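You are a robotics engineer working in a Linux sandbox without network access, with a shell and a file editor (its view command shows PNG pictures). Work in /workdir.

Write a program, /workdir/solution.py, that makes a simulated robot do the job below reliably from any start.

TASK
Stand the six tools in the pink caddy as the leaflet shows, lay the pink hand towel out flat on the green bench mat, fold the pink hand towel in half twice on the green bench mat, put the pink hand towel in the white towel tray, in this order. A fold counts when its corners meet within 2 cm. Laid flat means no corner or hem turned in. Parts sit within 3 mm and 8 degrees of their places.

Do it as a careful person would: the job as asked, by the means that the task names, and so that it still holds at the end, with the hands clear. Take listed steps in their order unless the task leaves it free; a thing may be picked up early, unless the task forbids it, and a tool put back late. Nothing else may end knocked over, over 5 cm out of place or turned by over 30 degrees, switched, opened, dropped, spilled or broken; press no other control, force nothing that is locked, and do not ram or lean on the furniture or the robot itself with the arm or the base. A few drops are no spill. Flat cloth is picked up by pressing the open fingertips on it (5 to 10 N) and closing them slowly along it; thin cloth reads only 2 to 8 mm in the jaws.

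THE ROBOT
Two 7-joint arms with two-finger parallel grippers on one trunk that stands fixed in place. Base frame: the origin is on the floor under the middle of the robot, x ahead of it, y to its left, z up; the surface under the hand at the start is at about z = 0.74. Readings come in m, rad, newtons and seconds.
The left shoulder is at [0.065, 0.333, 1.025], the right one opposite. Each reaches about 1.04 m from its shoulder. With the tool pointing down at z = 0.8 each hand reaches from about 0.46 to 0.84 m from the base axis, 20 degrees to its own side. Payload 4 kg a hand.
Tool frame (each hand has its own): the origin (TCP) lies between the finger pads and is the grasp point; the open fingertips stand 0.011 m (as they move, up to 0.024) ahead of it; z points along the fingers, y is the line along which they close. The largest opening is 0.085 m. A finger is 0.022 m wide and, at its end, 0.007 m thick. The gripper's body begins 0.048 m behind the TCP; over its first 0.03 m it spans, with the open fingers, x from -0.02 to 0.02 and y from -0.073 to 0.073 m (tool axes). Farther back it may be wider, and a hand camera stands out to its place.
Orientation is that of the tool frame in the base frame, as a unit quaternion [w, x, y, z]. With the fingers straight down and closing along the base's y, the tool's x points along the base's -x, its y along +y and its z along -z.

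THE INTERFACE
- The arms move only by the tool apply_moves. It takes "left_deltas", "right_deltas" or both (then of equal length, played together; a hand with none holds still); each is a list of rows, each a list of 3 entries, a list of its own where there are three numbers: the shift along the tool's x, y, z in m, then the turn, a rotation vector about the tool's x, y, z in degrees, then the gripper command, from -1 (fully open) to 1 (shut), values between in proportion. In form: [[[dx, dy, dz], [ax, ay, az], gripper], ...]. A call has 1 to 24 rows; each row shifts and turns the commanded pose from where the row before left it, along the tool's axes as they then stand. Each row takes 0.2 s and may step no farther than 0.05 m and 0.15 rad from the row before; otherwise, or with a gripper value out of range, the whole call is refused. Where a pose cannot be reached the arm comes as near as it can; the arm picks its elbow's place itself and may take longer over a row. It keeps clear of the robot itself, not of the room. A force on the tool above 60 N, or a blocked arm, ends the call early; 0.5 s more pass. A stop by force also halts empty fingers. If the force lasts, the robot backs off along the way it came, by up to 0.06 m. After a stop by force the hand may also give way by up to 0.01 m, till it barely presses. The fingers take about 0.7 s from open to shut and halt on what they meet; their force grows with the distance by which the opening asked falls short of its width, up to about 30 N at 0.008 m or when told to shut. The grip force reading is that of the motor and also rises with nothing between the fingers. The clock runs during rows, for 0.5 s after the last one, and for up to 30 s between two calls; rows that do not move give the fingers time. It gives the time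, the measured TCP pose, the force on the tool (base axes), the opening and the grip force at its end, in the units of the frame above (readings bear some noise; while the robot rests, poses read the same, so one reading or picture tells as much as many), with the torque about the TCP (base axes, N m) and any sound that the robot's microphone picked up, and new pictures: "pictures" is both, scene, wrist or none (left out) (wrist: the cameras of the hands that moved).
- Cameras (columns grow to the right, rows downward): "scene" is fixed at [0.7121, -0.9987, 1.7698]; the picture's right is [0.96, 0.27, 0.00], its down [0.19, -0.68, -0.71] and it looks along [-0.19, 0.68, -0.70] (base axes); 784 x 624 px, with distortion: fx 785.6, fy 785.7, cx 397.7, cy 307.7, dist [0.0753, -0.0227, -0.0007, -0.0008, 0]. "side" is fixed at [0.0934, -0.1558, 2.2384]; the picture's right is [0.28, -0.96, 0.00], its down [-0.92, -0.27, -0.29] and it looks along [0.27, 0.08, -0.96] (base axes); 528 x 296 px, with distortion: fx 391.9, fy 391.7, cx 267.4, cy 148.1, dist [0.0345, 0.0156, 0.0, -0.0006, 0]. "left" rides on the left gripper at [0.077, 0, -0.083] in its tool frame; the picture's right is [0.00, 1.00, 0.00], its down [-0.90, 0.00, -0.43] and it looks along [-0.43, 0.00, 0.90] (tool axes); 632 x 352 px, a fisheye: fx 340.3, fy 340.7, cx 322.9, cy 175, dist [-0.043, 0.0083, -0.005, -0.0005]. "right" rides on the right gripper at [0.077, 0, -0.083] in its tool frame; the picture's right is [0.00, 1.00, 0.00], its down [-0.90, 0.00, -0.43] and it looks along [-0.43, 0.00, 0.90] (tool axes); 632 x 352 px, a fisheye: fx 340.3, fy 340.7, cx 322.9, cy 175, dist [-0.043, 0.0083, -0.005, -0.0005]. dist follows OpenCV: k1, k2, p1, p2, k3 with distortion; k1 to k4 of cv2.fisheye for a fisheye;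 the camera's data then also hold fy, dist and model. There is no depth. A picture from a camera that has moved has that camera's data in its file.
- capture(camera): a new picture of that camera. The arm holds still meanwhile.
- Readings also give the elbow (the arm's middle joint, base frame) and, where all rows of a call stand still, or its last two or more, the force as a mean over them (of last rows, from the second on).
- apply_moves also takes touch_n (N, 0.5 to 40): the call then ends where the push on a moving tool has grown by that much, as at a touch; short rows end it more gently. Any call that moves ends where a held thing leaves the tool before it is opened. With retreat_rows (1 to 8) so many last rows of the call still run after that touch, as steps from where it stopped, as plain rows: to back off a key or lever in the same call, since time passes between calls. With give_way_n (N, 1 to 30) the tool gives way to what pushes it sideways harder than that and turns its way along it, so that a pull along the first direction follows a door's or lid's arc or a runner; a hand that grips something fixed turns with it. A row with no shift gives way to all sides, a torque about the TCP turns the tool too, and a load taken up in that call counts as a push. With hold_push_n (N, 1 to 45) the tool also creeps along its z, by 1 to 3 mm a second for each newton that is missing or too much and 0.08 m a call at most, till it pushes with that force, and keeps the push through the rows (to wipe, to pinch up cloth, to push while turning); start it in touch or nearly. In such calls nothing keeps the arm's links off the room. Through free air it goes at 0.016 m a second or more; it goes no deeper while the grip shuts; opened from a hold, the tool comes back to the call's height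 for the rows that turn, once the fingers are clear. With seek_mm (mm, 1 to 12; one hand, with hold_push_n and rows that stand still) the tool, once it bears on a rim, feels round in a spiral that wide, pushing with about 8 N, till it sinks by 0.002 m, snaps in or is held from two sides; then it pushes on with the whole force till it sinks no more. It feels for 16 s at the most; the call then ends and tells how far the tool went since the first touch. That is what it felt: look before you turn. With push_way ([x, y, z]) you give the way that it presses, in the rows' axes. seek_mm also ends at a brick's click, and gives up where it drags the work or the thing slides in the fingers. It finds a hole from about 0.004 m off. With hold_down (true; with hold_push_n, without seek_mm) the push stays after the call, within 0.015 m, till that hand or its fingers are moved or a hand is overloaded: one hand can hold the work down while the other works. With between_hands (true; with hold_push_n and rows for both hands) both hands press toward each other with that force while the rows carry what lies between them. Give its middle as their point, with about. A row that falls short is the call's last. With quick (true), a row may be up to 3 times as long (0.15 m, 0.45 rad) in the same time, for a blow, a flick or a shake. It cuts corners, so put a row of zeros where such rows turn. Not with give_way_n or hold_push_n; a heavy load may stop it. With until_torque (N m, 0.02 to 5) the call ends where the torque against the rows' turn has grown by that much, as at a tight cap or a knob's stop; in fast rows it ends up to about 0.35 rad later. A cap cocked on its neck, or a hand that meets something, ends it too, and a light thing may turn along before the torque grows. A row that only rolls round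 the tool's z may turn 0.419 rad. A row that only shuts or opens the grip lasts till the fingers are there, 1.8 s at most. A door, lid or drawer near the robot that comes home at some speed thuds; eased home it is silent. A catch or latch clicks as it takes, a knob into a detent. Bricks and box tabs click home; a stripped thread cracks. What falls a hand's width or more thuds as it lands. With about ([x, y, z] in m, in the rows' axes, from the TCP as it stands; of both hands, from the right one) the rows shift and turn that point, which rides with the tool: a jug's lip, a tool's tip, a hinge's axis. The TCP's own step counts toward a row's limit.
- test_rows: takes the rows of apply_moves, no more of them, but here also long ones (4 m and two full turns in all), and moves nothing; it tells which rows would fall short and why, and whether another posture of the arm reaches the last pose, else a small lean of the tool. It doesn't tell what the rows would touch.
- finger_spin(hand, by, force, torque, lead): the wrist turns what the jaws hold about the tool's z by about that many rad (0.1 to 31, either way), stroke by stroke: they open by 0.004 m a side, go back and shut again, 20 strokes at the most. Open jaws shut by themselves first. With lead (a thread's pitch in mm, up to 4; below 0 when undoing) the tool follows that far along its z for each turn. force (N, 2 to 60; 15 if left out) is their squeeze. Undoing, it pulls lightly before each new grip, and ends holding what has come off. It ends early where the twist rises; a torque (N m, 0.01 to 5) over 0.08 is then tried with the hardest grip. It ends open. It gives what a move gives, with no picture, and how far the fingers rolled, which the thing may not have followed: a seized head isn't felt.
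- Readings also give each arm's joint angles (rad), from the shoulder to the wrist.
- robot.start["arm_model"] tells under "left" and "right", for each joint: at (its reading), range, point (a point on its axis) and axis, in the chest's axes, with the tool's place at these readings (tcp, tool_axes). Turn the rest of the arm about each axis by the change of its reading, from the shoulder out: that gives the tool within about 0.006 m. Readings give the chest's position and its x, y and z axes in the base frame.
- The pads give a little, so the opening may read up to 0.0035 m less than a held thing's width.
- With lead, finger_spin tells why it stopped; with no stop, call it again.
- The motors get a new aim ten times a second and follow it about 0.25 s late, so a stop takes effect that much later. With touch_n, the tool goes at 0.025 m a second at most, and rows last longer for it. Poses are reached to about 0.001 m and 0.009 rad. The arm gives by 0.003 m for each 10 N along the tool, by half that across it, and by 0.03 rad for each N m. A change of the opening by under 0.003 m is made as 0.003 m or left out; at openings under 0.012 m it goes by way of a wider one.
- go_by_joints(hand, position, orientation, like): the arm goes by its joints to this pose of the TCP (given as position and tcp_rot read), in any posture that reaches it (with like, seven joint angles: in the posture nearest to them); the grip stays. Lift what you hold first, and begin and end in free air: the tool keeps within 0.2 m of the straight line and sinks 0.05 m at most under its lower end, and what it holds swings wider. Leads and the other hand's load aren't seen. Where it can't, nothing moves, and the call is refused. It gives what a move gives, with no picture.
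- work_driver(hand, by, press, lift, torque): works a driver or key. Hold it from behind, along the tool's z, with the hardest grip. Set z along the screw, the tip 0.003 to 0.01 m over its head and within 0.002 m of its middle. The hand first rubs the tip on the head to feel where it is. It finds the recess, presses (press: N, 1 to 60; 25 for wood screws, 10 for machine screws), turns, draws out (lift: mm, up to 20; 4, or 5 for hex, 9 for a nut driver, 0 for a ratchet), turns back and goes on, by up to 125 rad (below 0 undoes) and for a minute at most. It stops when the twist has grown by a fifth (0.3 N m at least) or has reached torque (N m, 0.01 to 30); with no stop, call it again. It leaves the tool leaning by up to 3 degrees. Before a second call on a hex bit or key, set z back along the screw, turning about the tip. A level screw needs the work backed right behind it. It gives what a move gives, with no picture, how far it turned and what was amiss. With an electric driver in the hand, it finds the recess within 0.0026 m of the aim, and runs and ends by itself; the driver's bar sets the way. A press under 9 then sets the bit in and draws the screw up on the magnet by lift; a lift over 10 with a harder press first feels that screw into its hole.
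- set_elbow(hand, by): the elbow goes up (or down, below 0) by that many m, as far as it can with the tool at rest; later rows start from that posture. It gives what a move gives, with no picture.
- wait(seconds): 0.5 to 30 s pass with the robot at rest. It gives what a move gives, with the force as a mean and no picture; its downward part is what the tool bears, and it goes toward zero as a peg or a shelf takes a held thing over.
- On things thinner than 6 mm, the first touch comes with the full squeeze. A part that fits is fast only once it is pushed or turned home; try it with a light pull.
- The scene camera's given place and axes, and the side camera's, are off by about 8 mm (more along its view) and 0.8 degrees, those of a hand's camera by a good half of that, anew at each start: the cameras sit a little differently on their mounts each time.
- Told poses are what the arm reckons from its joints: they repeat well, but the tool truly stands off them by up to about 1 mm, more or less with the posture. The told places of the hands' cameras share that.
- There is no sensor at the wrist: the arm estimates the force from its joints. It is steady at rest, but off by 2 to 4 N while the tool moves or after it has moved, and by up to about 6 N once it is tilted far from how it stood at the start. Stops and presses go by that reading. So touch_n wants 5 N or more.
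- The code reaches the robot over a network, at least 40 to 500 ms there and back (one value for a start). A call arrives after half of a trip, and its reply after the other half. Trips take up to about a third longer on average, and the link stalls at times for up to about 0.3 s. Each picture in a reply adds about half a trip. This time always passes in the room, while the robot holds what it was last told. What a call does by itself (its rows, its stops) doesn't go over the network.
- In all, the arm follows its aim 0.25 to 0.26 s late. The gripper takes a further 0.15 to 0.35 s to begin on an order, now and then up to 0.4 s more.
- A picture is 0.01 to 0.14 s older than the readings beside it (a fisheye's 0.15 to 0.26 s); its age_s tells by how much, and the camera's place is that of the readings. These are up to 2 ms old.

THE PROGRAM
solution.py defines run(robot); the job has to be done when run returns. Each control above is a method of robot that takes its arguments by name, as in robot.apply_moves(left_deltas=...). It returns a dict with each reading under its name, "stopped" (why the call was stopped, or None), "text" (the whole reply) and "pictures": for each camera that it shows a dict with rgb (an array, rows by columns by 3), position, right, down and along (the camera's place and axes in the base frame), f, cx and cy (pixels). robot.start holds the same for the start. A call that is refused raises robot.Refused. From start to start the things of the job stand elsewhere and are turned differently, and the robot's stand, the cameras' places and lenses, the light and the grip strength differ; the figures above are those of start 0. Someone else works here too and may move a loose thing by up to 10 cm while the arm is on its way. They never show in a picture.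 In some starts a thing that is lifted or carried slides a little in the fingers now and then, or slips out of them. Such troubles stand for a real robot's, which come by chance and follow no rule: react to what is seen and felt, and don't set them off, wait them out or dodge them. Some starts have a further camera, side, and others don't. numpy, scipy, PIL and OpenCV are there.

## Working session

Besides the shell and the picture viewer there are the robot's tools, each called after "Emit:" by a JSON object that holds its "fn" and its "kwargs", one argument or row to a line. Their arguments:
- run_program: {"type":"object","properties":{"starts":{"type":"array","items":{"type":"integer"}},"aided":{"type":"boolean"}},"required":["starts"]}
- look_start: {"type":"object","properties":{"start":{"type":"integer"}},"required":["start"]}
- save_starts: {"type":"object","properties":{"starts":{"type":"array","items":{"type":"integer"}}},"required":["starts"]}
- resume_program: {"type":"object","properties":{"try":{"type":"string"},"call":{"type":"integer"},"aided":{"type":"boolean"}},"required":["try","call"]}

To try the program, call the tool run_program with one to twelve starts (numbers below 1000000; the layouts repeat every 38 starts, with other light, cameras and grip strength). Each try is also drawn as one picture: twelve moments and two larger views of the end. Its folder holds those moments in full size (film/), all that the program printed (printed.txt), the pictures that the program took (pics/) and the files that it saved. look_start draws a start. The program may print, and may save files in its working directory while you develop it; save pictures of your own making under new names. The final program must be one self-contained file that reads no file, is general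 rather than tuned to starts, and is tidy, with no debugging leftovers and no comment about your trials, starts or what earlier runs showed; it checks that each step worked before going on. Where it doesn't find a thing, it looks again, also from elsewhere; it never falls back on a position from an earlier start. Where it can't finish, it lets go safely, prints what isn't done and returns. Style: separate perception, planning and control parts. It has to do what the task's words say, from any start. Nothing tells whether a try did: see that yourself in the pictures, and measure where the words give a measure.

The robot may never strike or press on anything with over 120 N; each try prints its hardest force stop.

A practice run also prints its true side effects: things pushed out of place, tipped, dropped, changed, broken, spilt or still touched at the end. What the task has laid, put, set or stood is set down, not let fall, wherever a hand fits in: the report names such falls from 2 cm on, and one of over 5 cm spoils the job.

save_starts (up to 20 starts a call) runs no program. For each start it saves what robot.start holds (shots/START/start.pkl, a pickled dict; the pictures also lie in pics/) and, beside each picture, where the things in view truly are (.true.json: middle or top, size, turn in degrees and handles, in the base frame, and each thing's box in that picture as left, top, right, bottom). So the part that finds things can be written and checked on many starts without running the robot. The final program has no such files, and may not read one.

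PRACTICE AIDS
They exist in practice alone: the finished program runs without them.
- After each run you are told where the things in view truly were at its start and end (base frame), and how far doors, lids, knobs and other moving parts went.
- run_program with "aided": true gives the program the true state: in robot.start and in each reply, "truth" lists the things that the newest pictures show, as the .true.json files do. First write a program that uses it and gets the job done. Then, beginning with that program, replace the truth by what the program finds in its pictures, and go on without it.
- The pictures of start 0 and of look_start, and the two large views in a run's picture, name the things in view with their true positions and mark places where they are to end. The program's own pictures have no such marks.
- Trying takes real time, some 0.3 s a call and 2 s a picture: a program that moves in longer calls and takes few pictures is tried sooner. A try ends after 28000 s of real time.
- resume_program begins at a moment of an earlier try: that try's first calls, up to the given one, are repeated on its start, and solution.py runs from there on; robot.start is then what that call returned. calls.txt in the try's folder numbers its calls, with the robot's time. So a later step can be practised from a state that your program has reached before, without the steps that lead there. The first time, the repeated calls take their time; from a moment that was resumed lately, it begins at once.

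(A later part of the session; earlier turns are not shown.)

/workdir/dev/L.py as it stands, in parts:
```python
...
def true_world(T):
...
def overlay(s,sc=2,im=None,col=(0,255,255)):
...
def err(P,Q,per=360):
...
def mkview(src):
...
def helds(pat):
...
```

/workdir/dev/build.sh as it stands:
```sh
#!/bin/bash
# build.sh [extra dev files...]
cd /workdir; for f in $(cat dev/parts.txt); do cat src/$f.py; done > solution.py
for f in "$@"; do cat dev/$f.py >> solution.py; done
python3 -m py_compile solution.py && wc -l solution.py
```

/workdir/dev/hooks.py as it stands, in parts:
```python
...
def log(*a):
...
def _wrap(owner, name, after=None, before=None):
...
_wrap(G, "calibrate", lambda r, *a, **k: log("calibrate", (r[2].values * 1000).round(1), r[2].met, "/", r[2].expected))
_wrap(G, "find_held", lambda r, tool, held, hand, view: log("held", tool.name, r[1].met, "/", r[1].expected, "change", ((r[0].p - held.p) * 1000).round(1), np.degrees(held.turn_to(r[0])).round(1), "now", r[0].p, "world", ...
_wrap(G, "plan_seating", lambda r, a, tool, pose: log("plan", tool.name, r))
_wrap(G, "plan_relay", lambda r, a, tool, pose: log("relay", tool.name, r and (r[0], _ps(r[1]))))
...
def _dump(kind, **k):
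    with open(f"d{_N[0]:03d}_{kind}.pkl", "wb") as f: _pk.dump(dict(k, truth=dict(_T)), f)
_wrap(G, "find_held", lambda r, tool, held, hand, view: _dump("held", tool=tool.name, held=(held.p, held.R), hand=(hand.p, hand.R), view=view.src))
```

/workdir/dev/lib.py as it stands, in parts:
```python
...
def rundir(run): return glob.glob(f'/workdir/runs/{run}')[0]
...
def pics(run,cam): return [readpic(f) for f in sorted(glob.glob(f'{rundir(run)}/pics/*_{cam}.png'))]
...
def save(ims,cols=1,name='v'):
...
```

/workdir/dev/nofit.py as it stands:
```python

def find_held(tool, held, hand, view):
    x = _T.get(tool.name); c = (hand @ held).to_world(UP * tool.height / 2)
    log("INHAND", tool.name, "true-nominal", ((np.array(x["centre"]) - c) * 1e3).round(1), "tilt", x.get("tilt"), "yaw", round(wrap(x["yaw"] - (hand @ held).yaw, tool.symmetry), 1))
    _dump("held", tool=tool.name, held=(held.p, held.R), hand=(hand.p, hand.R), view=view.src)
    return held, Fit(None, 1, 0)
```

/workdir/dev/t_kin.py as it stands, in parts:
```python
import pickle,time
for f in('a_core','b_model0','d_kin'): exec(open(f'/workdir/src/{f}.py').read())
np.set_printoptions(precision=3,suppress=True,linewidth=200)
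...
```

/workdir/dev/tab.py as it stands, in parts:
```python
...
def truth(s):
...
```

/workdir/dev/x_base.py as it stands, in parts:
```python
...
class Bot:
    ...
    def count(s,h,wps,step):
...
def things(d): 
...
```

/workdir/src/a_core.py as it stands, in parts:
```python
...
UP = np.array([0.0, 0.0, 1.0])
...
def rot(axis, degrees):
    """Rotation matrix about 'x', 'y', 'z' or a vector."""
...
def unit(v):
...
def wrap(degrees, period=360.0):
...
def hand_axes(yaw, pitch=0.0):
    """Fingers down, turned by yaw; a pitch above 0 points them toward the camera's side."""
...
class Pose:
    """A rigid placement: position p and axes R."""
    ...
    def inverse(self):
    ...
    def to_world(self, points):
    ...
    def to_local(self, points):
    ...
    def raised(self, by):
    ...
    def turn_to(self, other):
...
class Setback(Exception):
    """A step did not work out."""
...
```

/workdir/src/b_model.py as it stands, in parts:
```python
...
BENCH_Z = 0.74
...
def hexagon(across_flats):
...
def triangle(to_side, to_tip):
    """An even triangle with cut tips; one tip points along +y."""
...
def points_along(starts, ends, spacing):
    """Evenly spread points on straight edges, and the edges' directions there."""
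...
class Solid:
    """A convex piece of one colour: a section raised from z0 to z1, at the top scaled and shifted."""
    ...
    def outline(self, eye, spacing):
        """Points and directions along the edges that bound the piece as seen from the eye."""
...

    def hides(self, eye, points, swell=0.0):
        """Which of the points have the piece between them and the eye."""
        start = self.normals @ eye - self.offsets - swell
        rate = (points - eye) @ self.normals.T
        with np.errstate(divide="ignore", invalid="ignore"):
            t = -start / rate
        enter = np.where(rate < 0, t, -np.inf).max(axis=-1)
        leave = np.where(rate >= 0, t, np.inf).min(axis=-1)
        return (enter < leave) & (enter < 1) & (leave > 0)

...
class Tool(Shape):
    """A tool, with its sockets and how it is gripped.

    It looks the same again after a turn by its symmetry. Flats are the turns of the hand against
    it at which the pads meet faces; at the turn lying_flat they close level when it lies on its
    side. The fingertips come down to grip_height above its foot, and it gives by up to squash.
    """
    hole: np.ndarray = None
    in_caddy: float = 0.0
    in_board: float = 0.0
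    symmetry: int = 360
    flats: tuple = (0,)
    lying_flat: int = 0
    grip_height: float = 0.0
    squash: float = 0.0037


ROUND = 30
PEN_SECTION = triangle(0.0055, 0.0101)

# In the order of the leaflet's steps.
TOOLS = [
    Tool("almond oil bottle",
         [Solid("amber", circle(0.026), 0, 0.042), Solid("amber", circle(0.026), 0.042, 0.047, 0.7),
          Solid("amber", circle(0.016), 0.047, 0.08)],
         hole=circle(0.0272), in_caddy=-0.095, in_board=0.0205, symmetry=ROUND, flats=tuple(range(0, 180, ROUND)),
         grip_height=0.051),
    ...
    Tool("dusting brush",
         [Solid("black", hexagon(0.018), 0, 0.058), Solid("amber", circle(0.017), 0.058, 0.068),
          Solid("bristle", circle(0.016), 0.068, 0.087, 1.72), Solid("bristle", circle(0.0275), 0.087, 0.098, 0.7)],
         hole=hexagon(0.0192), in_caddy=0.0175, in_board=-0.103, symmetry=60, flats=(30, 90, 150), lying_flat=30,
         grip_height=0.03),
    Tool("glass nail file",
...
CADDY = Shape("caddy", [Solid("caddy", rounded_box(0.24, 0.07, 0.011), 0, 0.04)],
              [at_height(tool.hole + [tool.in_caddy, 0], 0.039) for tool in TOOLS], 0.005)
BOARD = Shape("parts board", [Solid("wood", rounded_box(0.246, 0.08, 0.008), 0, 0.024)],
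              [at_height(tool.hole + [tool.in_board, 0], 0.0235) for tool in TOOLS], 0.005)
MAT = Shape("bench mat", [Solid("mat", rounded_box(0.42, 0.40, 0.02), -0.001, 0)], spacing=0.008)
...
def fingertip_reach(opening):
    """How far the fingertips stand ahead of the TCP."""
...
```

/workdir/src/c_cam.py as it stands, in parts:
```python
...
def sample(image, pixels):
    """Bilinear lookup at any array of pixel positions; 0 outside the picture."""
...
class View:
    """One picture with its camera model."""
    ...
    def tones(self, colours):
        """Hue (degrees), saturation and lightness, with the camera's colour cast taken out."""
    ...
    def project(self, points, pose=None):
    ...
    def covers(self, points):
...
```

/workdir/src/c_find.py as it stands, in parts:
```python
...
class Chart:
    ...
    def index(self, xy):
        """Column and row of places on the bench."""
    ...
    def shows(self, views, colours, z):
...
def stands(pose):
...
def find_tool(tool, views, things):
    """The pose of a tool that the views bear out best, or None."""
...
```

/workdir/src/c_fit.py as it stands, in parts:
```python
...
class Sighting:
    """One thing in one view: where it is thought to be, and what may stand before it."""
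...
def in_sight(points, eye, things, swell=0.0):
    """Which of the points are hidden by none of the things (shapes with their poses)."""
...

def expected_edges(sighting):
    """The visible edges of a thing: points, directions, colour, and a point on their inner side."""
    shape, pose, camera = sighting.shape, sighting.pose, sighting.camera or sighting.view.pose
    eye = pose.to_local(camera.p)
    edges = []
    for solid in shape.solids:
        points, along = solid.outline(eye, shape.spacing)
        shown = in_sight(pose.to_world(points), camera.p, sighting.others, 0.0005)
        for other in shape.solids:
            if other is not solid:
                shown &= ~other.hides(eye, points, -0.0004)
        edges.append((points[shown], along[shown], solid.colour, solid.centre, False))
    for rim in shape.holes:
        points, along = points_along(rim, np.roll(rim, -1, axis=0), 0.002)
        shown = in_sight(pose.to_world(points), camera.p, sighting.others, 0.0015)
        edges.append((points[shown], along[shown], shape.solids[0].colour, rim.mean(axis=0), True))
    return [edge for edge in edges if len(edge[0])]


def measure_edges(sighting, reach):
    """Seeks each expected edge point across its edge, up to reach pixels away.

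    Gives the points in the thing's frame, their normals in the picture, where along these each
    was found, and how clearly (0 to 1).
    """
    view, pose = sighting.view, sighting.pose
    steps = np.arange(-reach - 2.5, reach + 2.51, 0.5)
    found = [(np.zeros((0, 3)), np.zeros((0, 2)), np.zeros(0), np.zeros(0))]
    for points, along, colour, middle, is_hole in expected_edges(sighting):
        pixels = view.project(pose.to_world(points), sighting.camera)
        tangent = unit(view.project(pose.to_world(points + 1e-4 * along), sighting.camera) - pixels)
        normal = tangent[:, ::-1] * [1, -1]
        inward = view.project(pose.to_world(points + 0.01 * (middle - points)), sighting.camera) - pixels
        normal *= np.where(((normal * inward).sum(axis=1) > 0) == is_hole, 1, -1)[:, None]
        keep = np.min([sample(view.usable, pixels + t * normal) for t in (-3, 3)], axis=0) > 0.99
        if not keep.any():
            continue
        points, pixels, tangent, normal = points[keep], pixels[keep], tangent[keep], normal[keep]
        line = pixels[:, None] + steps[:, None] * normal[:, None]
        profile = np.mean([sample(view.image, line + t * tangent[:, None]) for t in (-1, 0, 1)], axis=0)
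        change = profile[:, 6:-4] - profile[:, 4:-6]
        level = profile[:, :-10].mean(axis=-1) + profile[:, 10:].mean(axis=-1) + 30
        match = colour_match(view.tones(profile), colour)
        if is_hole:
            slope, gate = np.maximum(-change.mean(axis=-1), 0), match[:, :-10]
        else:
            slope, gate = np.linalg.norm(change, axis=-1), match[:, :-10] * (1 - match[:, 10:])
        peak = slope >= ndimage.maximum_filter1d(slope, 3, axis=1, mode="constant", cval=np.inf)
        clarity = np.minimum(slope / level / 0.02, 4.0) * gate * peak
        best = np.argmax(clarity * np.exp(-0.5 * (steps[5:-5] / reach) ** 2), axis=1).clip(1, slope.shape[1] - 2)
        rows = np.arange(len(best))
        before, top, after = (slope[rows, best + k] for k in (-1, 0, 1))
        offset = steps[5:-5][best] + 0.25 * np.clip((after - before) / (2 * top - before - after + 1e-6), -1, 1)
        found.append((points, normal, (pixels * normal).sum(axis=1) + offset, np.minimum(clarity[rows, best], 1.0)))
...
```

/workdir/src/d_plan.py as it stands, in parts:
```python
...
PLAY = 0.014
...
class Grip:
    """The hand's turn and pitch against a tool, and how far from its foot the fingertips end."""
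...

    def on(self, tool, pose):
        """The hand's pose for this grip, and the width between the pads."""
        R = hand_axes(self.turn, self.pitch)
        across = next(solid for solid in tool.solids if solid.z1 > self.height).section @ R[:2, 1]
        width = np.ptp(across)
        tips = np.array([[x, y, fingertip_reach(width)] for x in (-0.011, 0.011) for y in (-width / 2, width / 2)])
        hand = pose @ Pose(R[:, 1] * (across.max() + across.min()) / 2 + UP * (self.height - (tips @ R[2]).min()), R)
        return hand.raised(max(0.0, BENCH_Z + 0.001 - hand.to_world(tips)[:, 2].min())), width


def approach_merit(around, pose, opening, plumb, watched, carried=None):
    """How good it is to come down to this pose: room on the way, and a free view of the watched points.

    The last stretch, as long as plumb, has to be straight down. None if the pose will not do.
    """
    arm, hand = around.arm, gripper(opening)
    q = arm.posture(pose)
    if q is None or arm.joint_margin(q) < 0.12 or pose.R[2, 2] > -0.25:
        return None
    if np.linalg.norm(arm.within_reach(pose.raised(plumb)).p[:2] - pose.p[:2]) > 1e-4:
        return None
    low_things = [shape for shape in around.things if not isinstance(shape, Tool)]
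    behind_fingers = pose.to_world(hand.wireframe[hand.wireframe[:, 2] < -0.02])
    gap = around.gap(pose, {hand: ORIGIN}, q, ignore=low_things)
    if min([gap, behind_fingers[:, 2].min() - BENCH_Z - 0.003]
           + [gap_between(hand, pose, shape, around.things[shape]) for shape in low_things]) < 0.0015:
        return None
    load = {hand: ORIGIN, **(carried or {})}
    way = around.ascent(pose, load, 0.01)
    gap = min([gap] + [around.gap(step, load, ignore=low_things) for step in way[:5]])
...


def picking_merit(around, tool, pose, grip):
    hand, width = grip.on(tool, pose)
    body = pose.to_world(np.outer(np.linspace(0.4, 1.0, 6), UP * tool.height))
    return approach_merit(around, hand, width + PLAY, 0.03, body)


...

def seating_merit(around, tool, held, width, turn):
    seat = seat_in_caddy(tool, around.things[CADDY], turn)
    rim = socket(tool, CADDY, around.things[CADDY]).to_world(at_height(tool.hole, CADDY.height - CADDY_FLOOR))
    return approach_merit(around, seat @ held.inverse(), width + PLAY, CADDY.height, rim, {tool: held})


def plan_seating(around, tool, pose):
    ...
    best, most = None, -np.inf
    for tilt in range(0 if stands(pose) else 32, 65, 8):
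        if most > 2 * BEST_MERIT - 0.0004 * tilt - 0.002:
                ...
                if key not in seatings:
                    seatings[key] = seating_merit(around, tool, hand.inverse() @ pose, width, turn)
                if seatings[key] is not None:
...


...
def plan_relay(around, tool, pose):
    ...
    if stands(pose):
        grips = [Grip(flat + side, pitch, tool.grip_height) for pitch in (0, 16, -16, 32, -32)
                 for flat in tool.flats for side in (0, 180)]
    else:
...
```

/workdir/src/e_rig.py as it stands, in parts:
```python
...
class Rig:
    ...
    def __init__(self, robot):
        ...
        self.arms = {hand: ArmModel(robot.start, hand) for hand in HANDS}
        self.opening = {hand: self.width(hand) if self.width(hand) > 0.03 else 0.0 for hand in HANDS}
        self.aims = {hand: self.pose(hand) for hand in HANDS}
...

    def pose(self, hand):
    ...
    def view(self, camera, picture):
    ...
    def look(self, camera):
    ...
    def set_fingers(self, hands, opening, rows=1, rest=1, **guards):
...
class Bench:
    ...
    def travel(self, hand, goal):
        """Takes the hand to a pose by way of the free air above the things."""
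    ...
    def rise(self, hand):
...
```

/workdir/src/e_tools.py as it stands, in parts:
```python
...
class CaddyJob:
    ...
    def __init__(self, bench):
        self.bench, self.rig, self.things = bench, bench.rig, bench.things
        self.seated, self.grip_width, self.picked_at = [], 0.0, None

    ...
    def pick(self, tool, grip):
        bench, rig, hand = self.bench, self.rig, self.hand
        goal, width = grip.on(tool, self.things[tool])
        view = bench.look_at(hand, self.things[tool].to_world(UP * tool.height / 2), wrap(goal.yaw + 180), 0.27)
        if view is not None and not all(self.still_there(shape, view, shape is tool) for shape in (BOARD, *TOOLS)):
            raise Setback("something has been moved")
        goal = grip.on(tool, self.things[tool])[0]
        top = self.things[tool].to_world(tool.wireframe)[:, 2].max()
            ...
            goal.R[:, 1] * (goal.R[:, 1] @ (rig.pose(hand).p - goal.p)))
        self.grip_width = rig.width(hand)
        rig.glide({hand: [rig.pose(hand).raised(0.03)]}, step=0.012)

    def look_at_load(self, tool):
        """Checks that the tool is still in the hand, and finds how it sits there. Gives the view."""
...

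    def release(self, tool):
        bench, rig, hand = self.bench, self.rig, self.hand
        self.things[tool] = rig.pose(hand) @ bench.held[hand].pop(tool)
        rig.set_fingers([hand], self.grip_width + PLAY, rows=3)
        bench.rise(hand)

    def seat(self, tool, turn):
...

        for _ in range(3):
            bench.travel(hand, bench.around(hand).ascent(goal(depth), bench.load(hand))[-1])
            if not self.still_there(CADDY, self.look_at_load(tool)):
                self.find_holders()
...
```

```bash
cd /workdir && ls runs/008_start15/film; python3 - <<'E'
import cv2,glob,sys
sys.path.insert(0,'dev')
from mont import mont
im=cv2.imread('runs/008_start15/film.png'); print(im.shape); cv2.imwrite('view/v.png',im[600:])
E
```

```text
00_0s.png
01_26s.png
02_39s.png
03_63s.png
04_74s.png
05_95s.png
06_107s.png
07_136s.png
08_155s.png
09_193s.png
10_217s.png
11_261s.png
(1000, 1280, 3)
```

View /workdir/view/v.png

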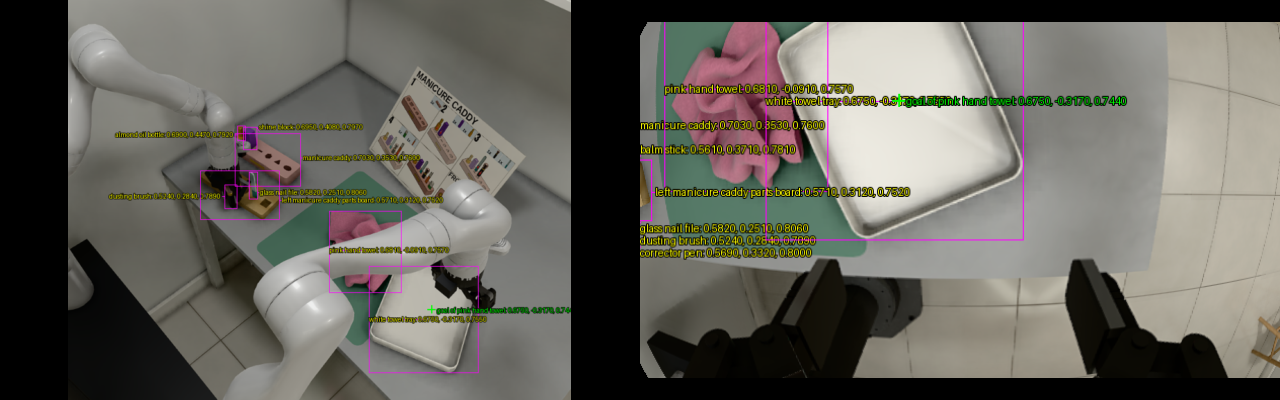

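```bash
cd /workdir && cat >> dev/L.py <<'E'
def mount(run):
    l=[x for x in open(rundir(run)+'/log.txt') if ' calibrate' in x][0]; return np.array([float(t) for t in l.split('[')[1].split(']')[0].split()][:6])*1e-3
def views(run,cam='left'):
    P=pics(run,cam); g=View(P[0]).grey; me=mount(run) if cam=='left' else None
    for p in P[1:]:
        v=View(p,me,g); v.file=p['file']; yield v
def crop(im,uv,half,sc):
    im=cv2.copyMakeBorder(im,half*sc,half*sc,half*sc,half*sc,0); x,y=int(uv[0]*sc),int(uv[1]*sc); return im[y:y+2*half*sc,x:x+2*half*sc]
E
cat > dev/t6.py <<'E'
exec(open('/workdir/dev/L.py').read())
ims=[];B=TOOLS[2]
for s in (15,8,13):
    W=true_world(truth(s)); c=W[B].to_world(UP*.04); got=[]
    for v in views(f'008_start{s}'):
        uv=v.project(c); d=np.linalg.norm(v.pose.p-c)
        if 40<uv[0]<590 and 40<uv[1]<240 and d<.3: got.append((d,v,uv))
    got.sort(key=lambda t:t[0])
    for d,v,uv in [got[0],got[len(got)//3],got[len(got)//2],got[-1]]:
        v.rgb=(255*(v.rgb/255)**.6).astype(np.uint8)
        ims.append(crop(overlay(Sighting(v,B,W[B]),4),uv,45,4))
save(ims,4)
E
python3 dev/t6.py
```

```text
(no output)
```

View /workdir/view/v.png

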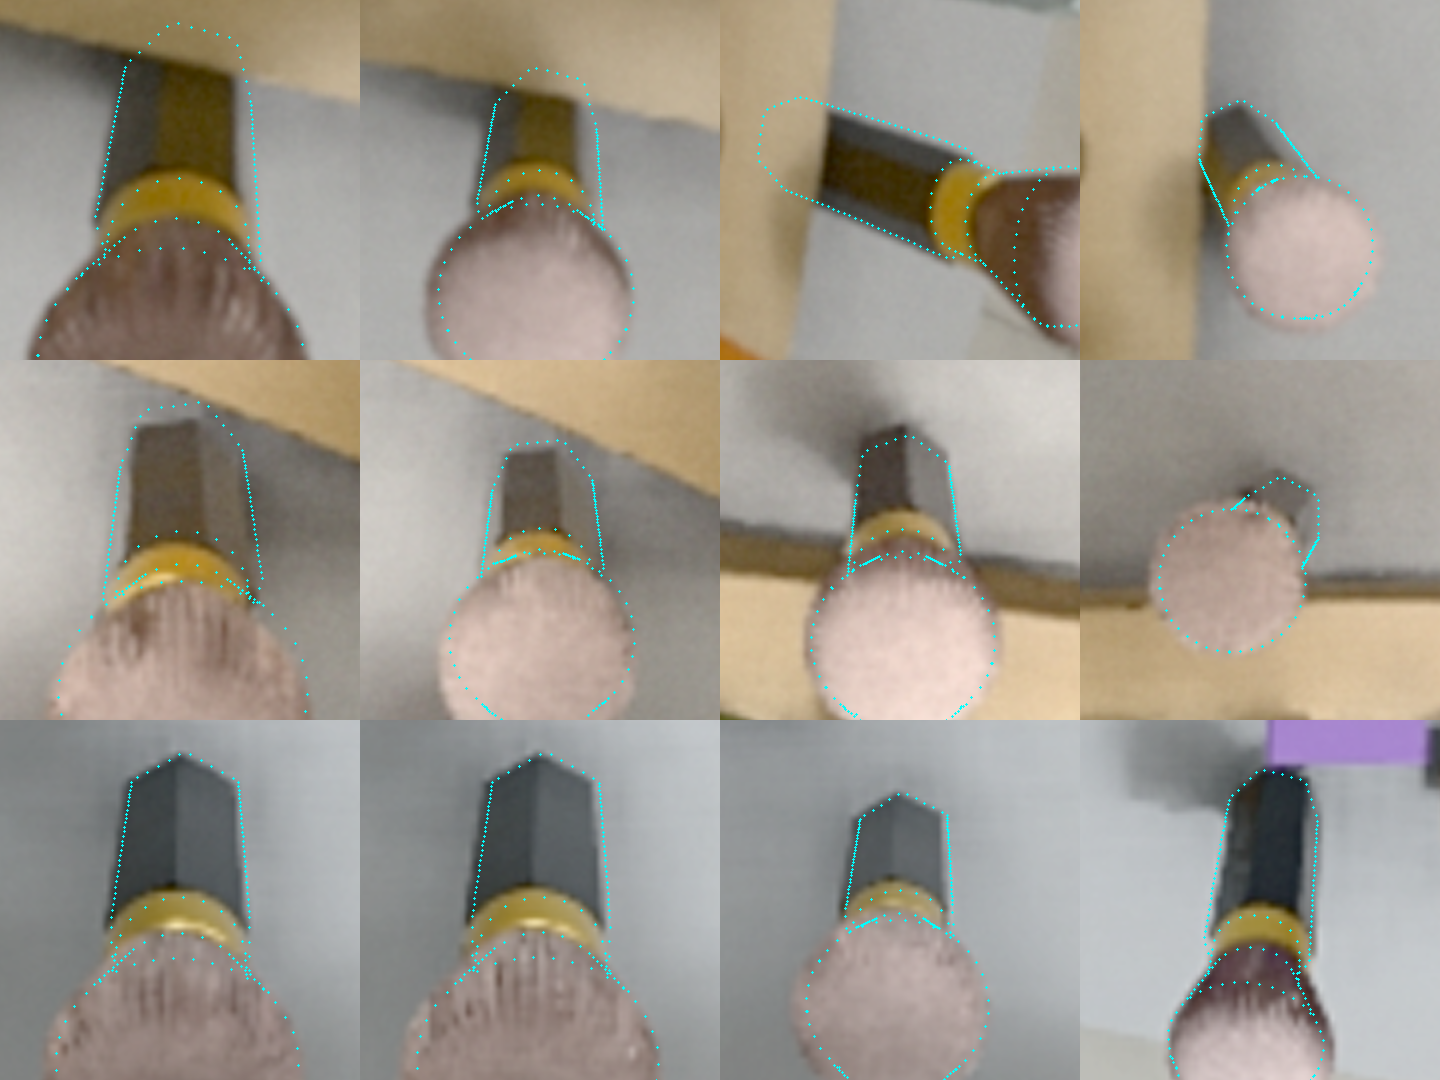

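```bash
cd /workdir && cat > dev/ed.py <<'E'
def sub(f,a,b,n=1):
    f='/workdir/'+(f if '/' in f else f'src/{f}.py'); s=open(f).read(); assert s.count(a)>=1,(f,a); open(f,'w').write(s.replace(a,b) if n==0 else s.replace(a,b,n))
def cut(f,a,b,new):
    f='/workdir/'+(f if '/' in f else f'src/{f}.py'); s=open(f).read(); i=s.index(a); j=s.index(b,i) if b else len(s); open(f,'w').write(s[:i]+new+s[j:])
E
python3 - <<'E'
exec(open('dev/ed.py').read())
sub('b_model','''    def hides(self, eye, points, swell=0.0):
        """Which of the points have the piece''','''    def creases(self, eye, spacing):
        """Points and directions along the edges between two sides that are both turned to the eye."""
        facing = self.normals @ unit(eye - self.centre) * [1, 1, 0] if False else None

    def hides(self, eye, points, swell=0.0):
        """Which of the points have the piece''')
sub('b_model','''        facing = self.normals @ unit(eye - self.centre) * [1, 1, 0] if False else None
''','''        facing = self.normals @ unit((eye - self.centre) * [1, 1, 0]) > 0.35
        edges = facing[self.faces].all(axis=1)
        return points_along(self.starts[edges], self.ends[edges], spacing)
''')
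sub('b_model','''    side. The fingertips come down to grip_height above its foot, and it gives by up to squash.
''','''    side. The fingertips come down to grip_height above its foot, pitched by least_tilt or more,
    and it gives by up to squash. Creased is a piece whose sides show different shades.
''')
sub('b_model','''    squash: float = 0.0037
''','''    least_tilt: int = 0
    squash: float = 0.0037
    creased: Solid = None
''')
sub('b_model','''PEN_SECTION = triangle(0.0055, 0.0101)
''','''PEN_SECTION = triangle(0.0055, 0.0101)
BRUSH_HANDLE = Solid("black", hexagon(0.018), 0, 0.058)
''')
sub('b_model','''[Solid("black", hexagon(0.018), 0, 0.058), Solid("amber"''','''[BRUSH_HANDLE, Solid("amber"''')
sub('b_model','grip_height=0.03),','grip_height=0.031, least_tilt=40, creased=BRUSH_HANDLE),')
cut('c_fit','def expected_edges','def measure_edges','''def expected_edges(sighting):
    """The visible edges of a thing: points, directions, colour, a point on their inner side, and kind."""
    shape, pose, camera = sighting.shape, sighting.pose, sighting.camera or sighting.view.pose
    eye = pose.to_local(camera.p)
    edges = []
    lines = [(solid, solid.outline(eye, shape.spacing), "outline") for solid in shape.solids]
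    if getattr(shape, "creased", None):
        lines.append((shape.creased, shape.creased.creases(eye, shape.spacing / 2), "crease"))
    for solid, (points, along), kind in lines:
        shown = in_sight(pose.to_world(points), camera.p, sighting.others, 0.0005)
        for other in shape.solids:
            if other is not solid:
                shown &= ~other.hides(eye, points, -0.0004)
        edges.append((points[shown], along[shown], solid.colour, solid.centre, kind))
    for rim in shape.holes:
        points, along = points_along(rim, np.roll(rim, -1, axis=0), 0.002)
        shown = in_sight(pose.to_world(points), camera.p, sighting.others, 0.0015)
        edges.append((points[shown], along[shown], shape.solids[0].colour, rim.mean(axis=0), "hole"))
    return [edge for edge in edges if len(edge[0])]


''')
sub('c_fit','for points, along, colour, middle, is_hole in','for points, along, colour, middle, kind in')
sub('c_fit','== is_hole, 1, -1)','== (kind == "hole"), 1, -1)')
sub('c_fit','''        if is_hole:
            slope, gate = np.maximum(-change.mean(axis=-1), 0), match[:, :-10]
''','''        if kind == "hole":
            slope, gate = np.maximum(-change.mean(axis=-1), 0), match[:, :-10]
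        elif kind == "crease":
            slope, gate = np.linalg.norm(change, axis=-1), match[:, :-10] * match[:, 10:]
''')
cut('c_find','def find_held',None,'''def find_held(tool, held, hand, view):
    """How a tool sits in the hand that gripped it as held; None if the view does not show it there.

    It may have slid along its length, or tipped between the pads. Both are read from the order of
    its colours along its middle line.
    """
    rays = (hand @ held).to_world(np.outer(np.arange(-0.06, tool.height + 0.04, 0.0005), UP))
    rays = rays[view.covers(rays) > 0.5]
    shown = {solid.colour: view.shows(solid.colour, rays) for solid in tool.solids}
    background = 1 - np.max([shown[colour] for colour in shown if colour not in ("white", "glass")], axis=0)
    far = view.pose.p + 3 * (rays - view.pose.p)
    pivot = Pose(held.to_world(UP * (tool.grip_height + 0.012)))

    def agreement(slide, tip):
        pose = pivot @ Pose(np.zeros(3), rot("y", tip)) @ pivot.inverse() @ held @ Pose(-slide * UP)
        eye, ends = (hand @ pose).to_local(view.pose.p), (hand @ pose).to_local(far)
        match, covered = background.copy(), np.zeros(len(rays), bool)
        for solid in tool.solids:
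            hit = solid.hides(eye, ends)
            match[hit], covered = shown[solid.colour][hit], covered | hit
        return match.sum() - TIP_DOUBT * (tip != 0) - 100 * abs(slide), match[covered].sum() / (covered.sum() + 1), pose

    _, share, pose = max(itertools.starmap(agreement, itertools.product(np.arange(-0.008, 0.032, 0.001), range(-20, 21))),
                         key=lambda found: found[0])
    return pose if share > 0.4 else None
''')
sub('c_find','def find_held','TIP_DOUBT = 12\n\n\ndef find_held')
E
cat > dev/t7.py <<'E'
exec(open('/workdir/dev/L.py').read())
first={}
for d in helds(sys.argv[1]):
    key=(d['f'][:-5],d['tool'].name); t=d['tool']; nom=first.setdefault(key,d['held']) if d['f'][:3]=='007' else d['held']
    v=mkview(d['view']); t0=time.time(); P=find_held(t,nom,d['hand'],v); x=d['truth'][t.name]; c=np.array(x['centre'])
    e=lambda P:(((d['hand']@P).to_world(UP*t.height/2)-c)*1e3).round(0)
    tl=lambda P:round(math.degrees(math.acos(min(1,(d['hand']@P).R[2,2]))))
    if P is None or np.abs(e(P)).max()>2 or np.abs(e(nom)).max()>2 or abs(tl(P)-x['tilt'])>2: print(d['f'],t.name[:9],'nom',e(nom),'fit',None if P is None else (e(P),tl(P)),'true tilt',x['tilt'])
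print(time.time()-t0)
E
python3 dev/t7.py '00[78]_start*/*'
cat > dev/t8.py <<'E'
exec(open('/workdir/dev/L.py').read())
B=TOOLS[2]
for r in sorted(glob.glob('runs/00[78]_start*')):
    run=r[5:]; s=int(run.split('start')[1]); W=true_world(truth(s)); V=list(views(run))
    if abs(W[B].p[2]-.74)>.002: continue
    th={k:W[k] for k in (MAT,CADDY,BOARD,TOOLS[0],TOOLS[1]) if k in W}
    P=find_tool(B,V[4:7],th); print(s,err(P,W[B],60),end=' ')
E
python3 dev/t8.py
```

```text
007_start0/d026 almond oi nom [-1. -0. -0.] fit (array([-1., -2., -1.]), 4) true tilt 0
007_start1/d026 almond oi nom [-0.  1. -0.] fit (array([ 2.,  2., -0.]), 6) true tilt 0
007_start1/d028 almond oi nom [ 0. -0.  0.] fit (array([5., 3., 3.]), 15) true tilt 0
007_start1/d046 shine blo nom [1. 0. 3.] fit (array([1., 0., 2.]), 4) true tilt 4
007_start2/d026 almond oi nom [-1. -0. -0.] fit (array([-1., -0.,  5.]), 0) true tilt 1
007_start2/d028 almond oi nom [ 0. -0. -0.] fit (array([ 0., -0.,  4.]), 0) true tilt 0
007_start2/d044 shine blo nom [ 0. -1.  3.] fit (array([ 0., -1.,  3.]), 0) true tilt 0
007_start2/d046 shine blo nom [ 0. -1.  3.] fit (array([ 0., -1.,  1.]), 8) true tilt 8
007_start3/d027 almond oi nom [-1. -1. -1.] fit (array([-5., -1.,  4.]), 10) true tilt 0
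007_start3/d029 almond oi nom [-2. -1.  0.] fit (array([-6., -1.,  3.]), 10) true tilt 0
007_start4/d026 almond oi nom [ 1.  1. -0.] fit (array([1., 1., 4.]), 0) true tilt 0
007_start4/d028 almond oi nom [ 1.  1. -0.] fit (array([4., 0., 0.]), 7) true tilt 0
007_start5/d026 almond oi nom [ 0. -0. -1.] fit (array([1., 1., 1.]), 4) true tilt 0
007_start5/d028 almond oi nom [0. 1. 0.] fit (array([2., 4., 3.]), 4) true tilt 5
007_start5/d033 almond oi nom [-1. -1. -0.] fit (array([1., 3., 1.]), 5) true tilt 1
007_start5/d035 almond oi nom [ 0. -1.  0.] fit (array([2., 4., 1.]), 7) true tilt 14
007_start5/d042 almond oi nom [-0. -1.  1.] fit (array([2., 4., 2.]), 8) true tilt 15
007_start6/d026 almond oi nom [ 0. -1. -1.] fit (array([ 0., -4.,  1.]), 8) true tilt 0
007_start6/d044 shine blo nom [-1.  0.  0.] fit (array([-1.,  0., -3.]), 0) true tilt 0
007_start6/d047 shine blo nom [0. 0. 0.] fit (array([0., 2., 1.]), 11) true tilt 14
007_start6/d054 shine blo nom [0. 0. 0.] fit (array([0., 3., 0.]), 0) true tilt 7
007_start6/d062 shine blo nom [ 1. -0. -1.] fit (array([1., 2., 0.]), 1) true tilt 7
007_start7/d026 almond oi nom [0. 2. 3.] fit (array([4., 1., 1.]), 9) true tilt 0
007_start7/d028 almond oi nom [-0.  2.  3.] fit (array([6., 1., 3.]), 16) true tilt 0
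007_start7/d046 shine blo nom [-1.  3. -0.] fit (array([-1.,  3.,  2.]), 0) true tilt 0
008_start12/d028 almond oi nom [ 1. -1. -0.] fit (array([ 5., -1.,  0.]), 11) true tilt 1
008_start13/d028 almond oi nom [-0. -0.  1.] fit (array([-1., -3.,  1.]), 6) true tilt 1
008_start13/d044 shine blo nom [ 0. -0.  5.] fit (array([ 0., -0., -1.]), 0) true tilt 0
008_start13/d046 shine blo nom [ 0. -0.  5.] fit (array([ 0., -0., -1.]), 0) true tilt 0
008_start14/d026 almond oi nom [-0. -1. -1.] fit (array([-5., -1.,  3.]), 12) true tilt 0
008_start14/d028 almond oi nom [ 0. -1.  0.] fit (array([-3., -1.,  1.]), 9) true tilt 0
008_start15/d026 almond oi nom [-0.  1. -0.] fit (array([-0.,  1.,  4.]), 0) true tilt 0
008_start15/d028 almond oi nom [-0.  1. -0.] fit (array([-0.,  4.,  0.]), 8) true tilt 0
008_start15/d044 shine blo nom [1. 1. 2.] fit (array([1., 1., 5.]), 0) true tilt 0
008_start16/d026 almond oi nom [ 1.  1. 14.] fit (array([-10.,   2.,   1.]), 17) true tilt 1
008_start16/d028 almond oi nom [ 1.  0. 14.] fit (array([-6.,  1.,  1.]), 11) true tilt 1
008_start16/d033 almond oi nom [ 1. -0. 12.] fit (array([-9.,  1., -0.]), 17) true tilt 0
008_start16/d035 almond oi nom [ 1. -0. 12.] fit (array([-4.,  0.,  2.]), 10) true tilt 1
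008_start16/d040 almond oi nom [ 2. -0. 12.] fit (array([-9.,  1.,  1.]), 18) true tilt 1
008_start16/d042 almond oi nom [ 2. -0. 12.] fit (array([-6.,  1.,  4.]), 15) true tilt 1
008_start16/d071 almond oi nom [ 0.  0. -1.] fit (array([-6.,  1.,  6.]), 20) true tilt 0
008_start16/d073 almond oi nom [1. 0. 0.] fit (array([-1.,  0.,  1.]), 6) true tilt 0
008_start8/d026 almond oi nom [ 1. -1. -1.] fit (array([ 1., -1.,  6.]), 0) true tilt 0
008_start8/d028 almond oi nom [ 1. -0. -0.] fit (array([-1.,  4.,  4.]), 13) true tilt 0
008_start8/d044 shine blo nom [ 1. -1.  0.] fit (array([ 1., -1.,  3.]), 0) true tilt 1
008_start9/d028 almond oi nom [ 0. -1.  0.] fit (array([ 0., -1.,  5.]), 0) true tilt 0
0.2700514793395996
0 (0.5,1.3,0,1.9) 1 (0.2,0.5,0,-2.4) 2 (-2.0,0.1,0,9.8) 3 (-0.7,0.4,0,1.9) 6 (-0.6,-1.1,0,2.0) 7 (0.6,1.7,0,3.6) 11 (0.1,0.3,0,-5.0) 12 (1.2,-0.7,0,4.6) 13 (0.1,0.4,0,-0.2) 14 (0.4,-0.8,0,-21.5) 15 (0.5,1.6,0,-3.1) 16 (1.1,1.8,0,0.4) 8 (0.6,0.1,0,8.2) 9 (1.2,-0.4,0,0.0) 
```

```bash
cd /workdir && cat > dev/t9.py <<'E'
exec(open('/workdir/dev/L.py').read())
rows=[];ims=[]
for d in helds(sys.argv[1]):
    t=d['tool']
    if t.name[:4]!=sys.argv[2]: continue
    v=mkview(d['view']); P=d['hand']@d['held']; x=d['truth'][t.name]
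    if x['tilt']>1: continue
    P=P.raised(x['centre'][2]-P.to_world(UP*t.height/2)[2])
    uv=v.project(P.to_world(np.outer(np.arange(-0.04,t.height+.03,0.0005),UP))); c=sample(v.image,uv); h,s,l=v.tones(c)
    eye=P.to_local(v.pose.p); far=eye+3*(np.outer(np.arange(-0.04,t.height+.03,0.0005),UP)-eye); hit=t.hides(eye,far)
    i=np.flatnonzero(hit); rows.append([[h[k],s[k],l[k]] for k in (i[0]-6,i[0]+4,i[0]+12,i[0]+24,i[-1]-12,i[-1]-4)])
    strip=np.repeat(c[None].astype(np.uint8),6,0); strip[0]=hit[:,None]*255; ims.append(strip)
R=np.array(rows)
for q in (3,50,97): print(q,np.percentile(R,q,axis=0).round(2).tolist())
save(cv2.resize(np.vstack(ims),None,fx=3,fy=2,interpolation=0))
E
python3 dev/t9.py '00[78]_start*/*' almo
```

```text
3 [[-116.19999694824219, 0.009999999776482582, 0.17000000178813934], [6.760000228881836, 0.17000000178813934, 0.36000001430511475], [20.040000915527344, 0.28999999165534973, 0.5899999737739563], [28.260000228881836, 0.5, 0.7200000286102295], [42.369998931884766, 0.6499999761581421, 0.30000001192092896], [37.52000045776367, 0.6200000047683716, 0.4300000071525574]]
50 [[8.520000457763672, 0.20999999344348907, 0.7099999785423279], [27.780000686645508, 0.46000000834465027, 0.9399999976158142], [33.59000015258789, 0.6100000143051147, 0.949999988079071], [34.400001525878906, 0.6600000262260437, 0.8899999856948853], [45.220001220703125, 0.7799999713897705, 0.7599999904632568], [45.08000183105469, 0.7699999809265137, 0.8199999928474426]]
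97 [[30.139999389648438, 0.5899999737739563, 1.4600000381469727], [36.68000030517578, 0.7200000286102295, 1.3799999952316284], [37.81999969482422, 0.7599999904632568, 1.2300000190734863], [41.400001525878906, 0.7699999809265137, 1.25], [46.5099983215332, 0.8500000238418579, 1.340000033378601], [46.75, 0.8500000238418579, 1.399999976158142]]
```

View /workdir/view/v.png

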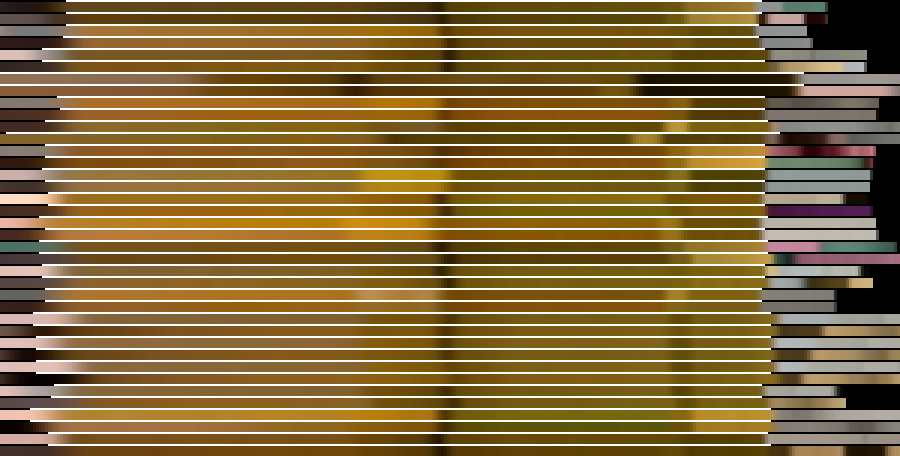

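```bash
cd /workdir && python3 - <<'E'
exec(open('dev/ed.py').read())
cut('d_plan','    def on(self, tool, pose):','def approach_merit','''    def spans(self, tool):
        """How far each piece of the tool that comes between the fingers reaches along their line."""
        line = hand_axes(self.turn)[:2, 1]
        return [solid.corners[:, :2] @ line for solid in tool.solids if solid.z1 > self.height]

    def width(self, tool):
        return np.ptp(self.spans(tool)[0])

    def opening(self, tool):
        """The opening with which the fingers come and go."""
        return max(np.ptp(span) for span in self.spans(tool)) + PLAY

    def on(self, tool, pose):
        """The hand's pose for this grip on the tool."""
        R, span, width = hand_axes(self.turn, self.pitch), self.spans(tool)[0], self.width(tool)
        tips = np.array([[x, y, fingertip_reach(width)] for x in (-0.011, 0.011) for y in (-width / 2, width / 2)])
        hand = pose @ Pose(R[:, 1] * (span.max() + span.min()) / 2 + UP * (self.height - (tips @ R[2]).min()), R)
        return hand.raised(max(0.0, BENCH_Z + 0.001 - hand.to_world(tips)[:, 2].min()))


''')
sub('d_plan','''    hand, width = grip.on(tool, pose)
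    body''','''    body''')
sub('d_plan','approach_merit(around, hand, width + PLAY, 0.03, body)','approach_merit(around, grip.on(tool, pose), grip.opening(tool), 0.03, body)')
sub('d_plan','def seating_merit(around, tool, held, width, turn)','def seating_merit(around, tool, held, opening, turn)')
sub('d_plan','seat @ held.inverse(), width + PLAY,','seat @ held.inverse(), opening,')
sub('d_plan','''range(0 if stands(pose) else 32, 65, 8)''','''range(max(tool.least_tilt, 0 if stands(pose) else 32), 65, 8)''')
sub('d_plan','''            hand, width = grip.on(tool, pose)
''','''            held = grip.on(tool, pose).inverse() @ pose
''')
sub('d_plan','tool, hand.inverse() @ pose, width, turn)','tool, held, grip.opening(tool), turn)')
sub('d_plan','''        grips = [Grip(flat + side, pitch, tool.grip_height) for pitch in (0, 16, -16, 32, -32)
                 for flat in tool.flats for side in (0, 180)]''','''        grips = [Grip(flat + side, sign * (tool.least_tilt + more), tool.grip_height) for more in (0, 16, 32)
                 for flat in tool.flats for side in (0, 180) for sign in (1, -1)]''')
sub('e_tools','''        goal, width = grip.on(tool, self.things[tool])
''','''        goal, width, self.opening = grip.on(tool, self.things[tool]), grip.width(tool), grip.opening(tool)
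''')
sub('e_tools','grip.on(tool, self.things[tool])[0]','grip.on(tool, self.things[tool])',0)
sub('e_tools','self.grip_width + PLAY','self.opening',0)
sub('e_tools','width + PLAY','self.opening',0)
sub('e_tools','''            rig.set_fingers([hand], self.opening)
            raise''','''            rig.set_fingers([hand], self.opening)
            bench.rise(hand)
            raise''')
sub('e_tools','self.seated, self.grip_width, self.picked_at = [], 0.0, None','self.seated, self.grip_width, self.opening, self.picked_at, self.gripped = [], 0.0, 0.0, None, None')
sub('e_tools','''        self.grip_width = rig.width(hand)
''','''        self.grip_width, self.gripped = rig.width(hand), bench.held[hand][tool]
''')
cut('e_tools','    def look_at_load','    def release','''    def look_at_load(self, tool, tipped):
        """Checks that the tool is still in the hand, and finds how it sits there. Gives the view."""
        if self.rig.width(self.hand) < self.grip_width - 0.002:
            raise Setback(f"the {tool.name} has slipped out")
        view = self.rig.look(self.hand)
        self.bench.held[self.hand][tool] = find_held(tool, self.gripped, self.rig.pose(self.hand), view, tipped) or self.gripped
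        return view

''')
sub('e_tools','''        for _ in range(3):
            bench.travel(hand, bench.around''','''        for attempt in range(3):
            bench.travel(hand, bench.around''')
sub('e_tools','self.look_at_load(tool)','self.look_at_load(tool, attempt > 0)',0)
sub('c_find','TIP_DOUBT = 12\n\n\n','')
sub('c_find','def find_held(tool, held, hand, view):','def find_held(tool, held, hand, view, tipped):')
sub('c_find','TIP_DOUBT * (tip != 0)','(12 if tipped else 100) * (tip != 0)')
cut('dev/hooks.py','_wrap(G, "find_held", lambda r, tool, held, hand, view: log(','_wrap(G, "plan_seating"','''def _held(r, tool, held, hand, view, tipped):
    x = _T.get(tool.name) or {}
    def e(P): return None if P is None or not x else ((np.array(x["centre"]) - (hand @ P).to_world(UP * tool.height / 2)) * 1e3).round(1)
    log("INHAND", tool.name, "true-nominal", e(held), "true-fit", e(r), "fit tip", r and np.degrees(held.turn_to(r)).round(0), "tilt", x.get("tilt"), "yaw", x and round(wrap(x["yaw"] - (hand @ held).yaw, tool.symmetry), 1))
    _dump("held", tool=tool.name, held=(held.p, held.R), hand=(hand.p, hand.R), view=view.src)
_wrap(G, "find_held", _held)
''')
cut('dev/hooks.py','_wrap(G, "find_held", lambda r, tool, held, hand, view: _dump(',None,'')
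E
cat dev/t3.py; dev/build.sh hooks
```

```text
exec(open('/workdir/dev/L.py').read())
print(len(gripper(.03).wireframe),[len(t.wireframe) for t in TOOLS+[CADDY,BOARD]])
eye=np.array([0.077,0,-0.083])
for s in (map(int,sys.argv[1:]) if sys.argv[1:] else range(28)):
    T=truth(s); W=true_world(T); D=load(s); A={h:ArmModel(D,h) for h in HANDS}
    for t in TOOLS:
        x=T.get(t.name)
        if x and x['tilt']:
            b={10:170,18:0,23:180}[s]; W[t]=lying(t,np.array(x['centre'][:2])-direction(b)*.04,b)
    qr=A['right'].posture(Pose(W[MAT].p+[-0.08,-0.3,0.3],hand_axes(180)))
    o=f"{s}"; t0=time.time()
    for t in TOOLS:
        if t not in W: o+=' ?'; continue
        ar=Surroundings(A['left'],{k:v for k,v in W.items() if k is not t},A['right'],qr)
        p=plan_seating(ar,t,W[t])
        o+=f" | {t.name.split()[-1]} "+('NONE' if p is None else f"p{p[0].pitch}")
        if p is None:
            r=plan_relay(ar,t,W[t]); o+=f" relay {r and (r[0],r[1].p,r[1].R[:,2],plan_seating(ar,t,r[1]))}"
        W[t]=socket(t,CADDY,W[CADDY])
    print(o,f"{time.time()-t0:.1f}s",flush=True)
1647 solution.py
```

```bash
cd /workdir && python3 dev/t3.py 2>&1 | sed -E 's/ \| (bottle|block|file|stick|pen) p0//g' | cut -c1-150 | tr '\n' ';'
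```

```text
790 [152, 60, 178, 42, 180, 63, 252, 220];0 | brush NONE relay None 1.0s;1 | brush p-40 | stick p8 0.9s;2 | brush NONE relay None 1.5s;3 | bottle p16 | block p-8 | brush NONE relay None 1.9s;4 | brush NONE relay None 1.1s;5 | brush NONE relay None 1.3s;6 | brush p-40 1.1s;7 | brush NONE relay None 1.2s;8 | brush p-40 1.5s;9 | brush p-40 1.0s;10 | bottle NONE relay (Grip(turn=0, pitch=-90, height=0.016), array([ 0.4351, -0.0694,  0.753 ]), array([-0.678 ,  0.7351,  0.    ]), (Grip(turn=0, p;11 | brush p-40 1.0s;12 | brush p-40 1.1s;13 | brush p40 1.0s;14 | brush NONE relay None 1.1s;15 | brush p40 1.0s;16 | brush NONE relay None 1.1s;17 | bottle p8 | brush p-40 1.6s;18 | bottle NONE relay (Grip(turn=0, pitch=-90, height=0.016), array([ 0.5377, -0.0968,  0.753 ]), array([-0.7422,  0.6701,  0.    ]), (Grip(turn=0, p;19 | brush p40 1.0s;20 | block p-8 | brush p-40 | stick p8 1.7s;21 | brush p-40 1.2s;22 | brush p-40 1.0s;23 | bottle NONE relay (Grip(turn=180, pitch=100, height=0.016), array([0.3954, 0.1041, 0.753 ]), array([-0.9362, -0.3516,  0.    ]), (Grip(turn=0, pi;24 | block p-8 | brush p40 | stick p-8 1.6s;25 | brush NONE relay None 1.0s;26 | brush NONE relay None 0.7s;27 | bottle p-8 | brush NONE relay None 1.7s;
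```

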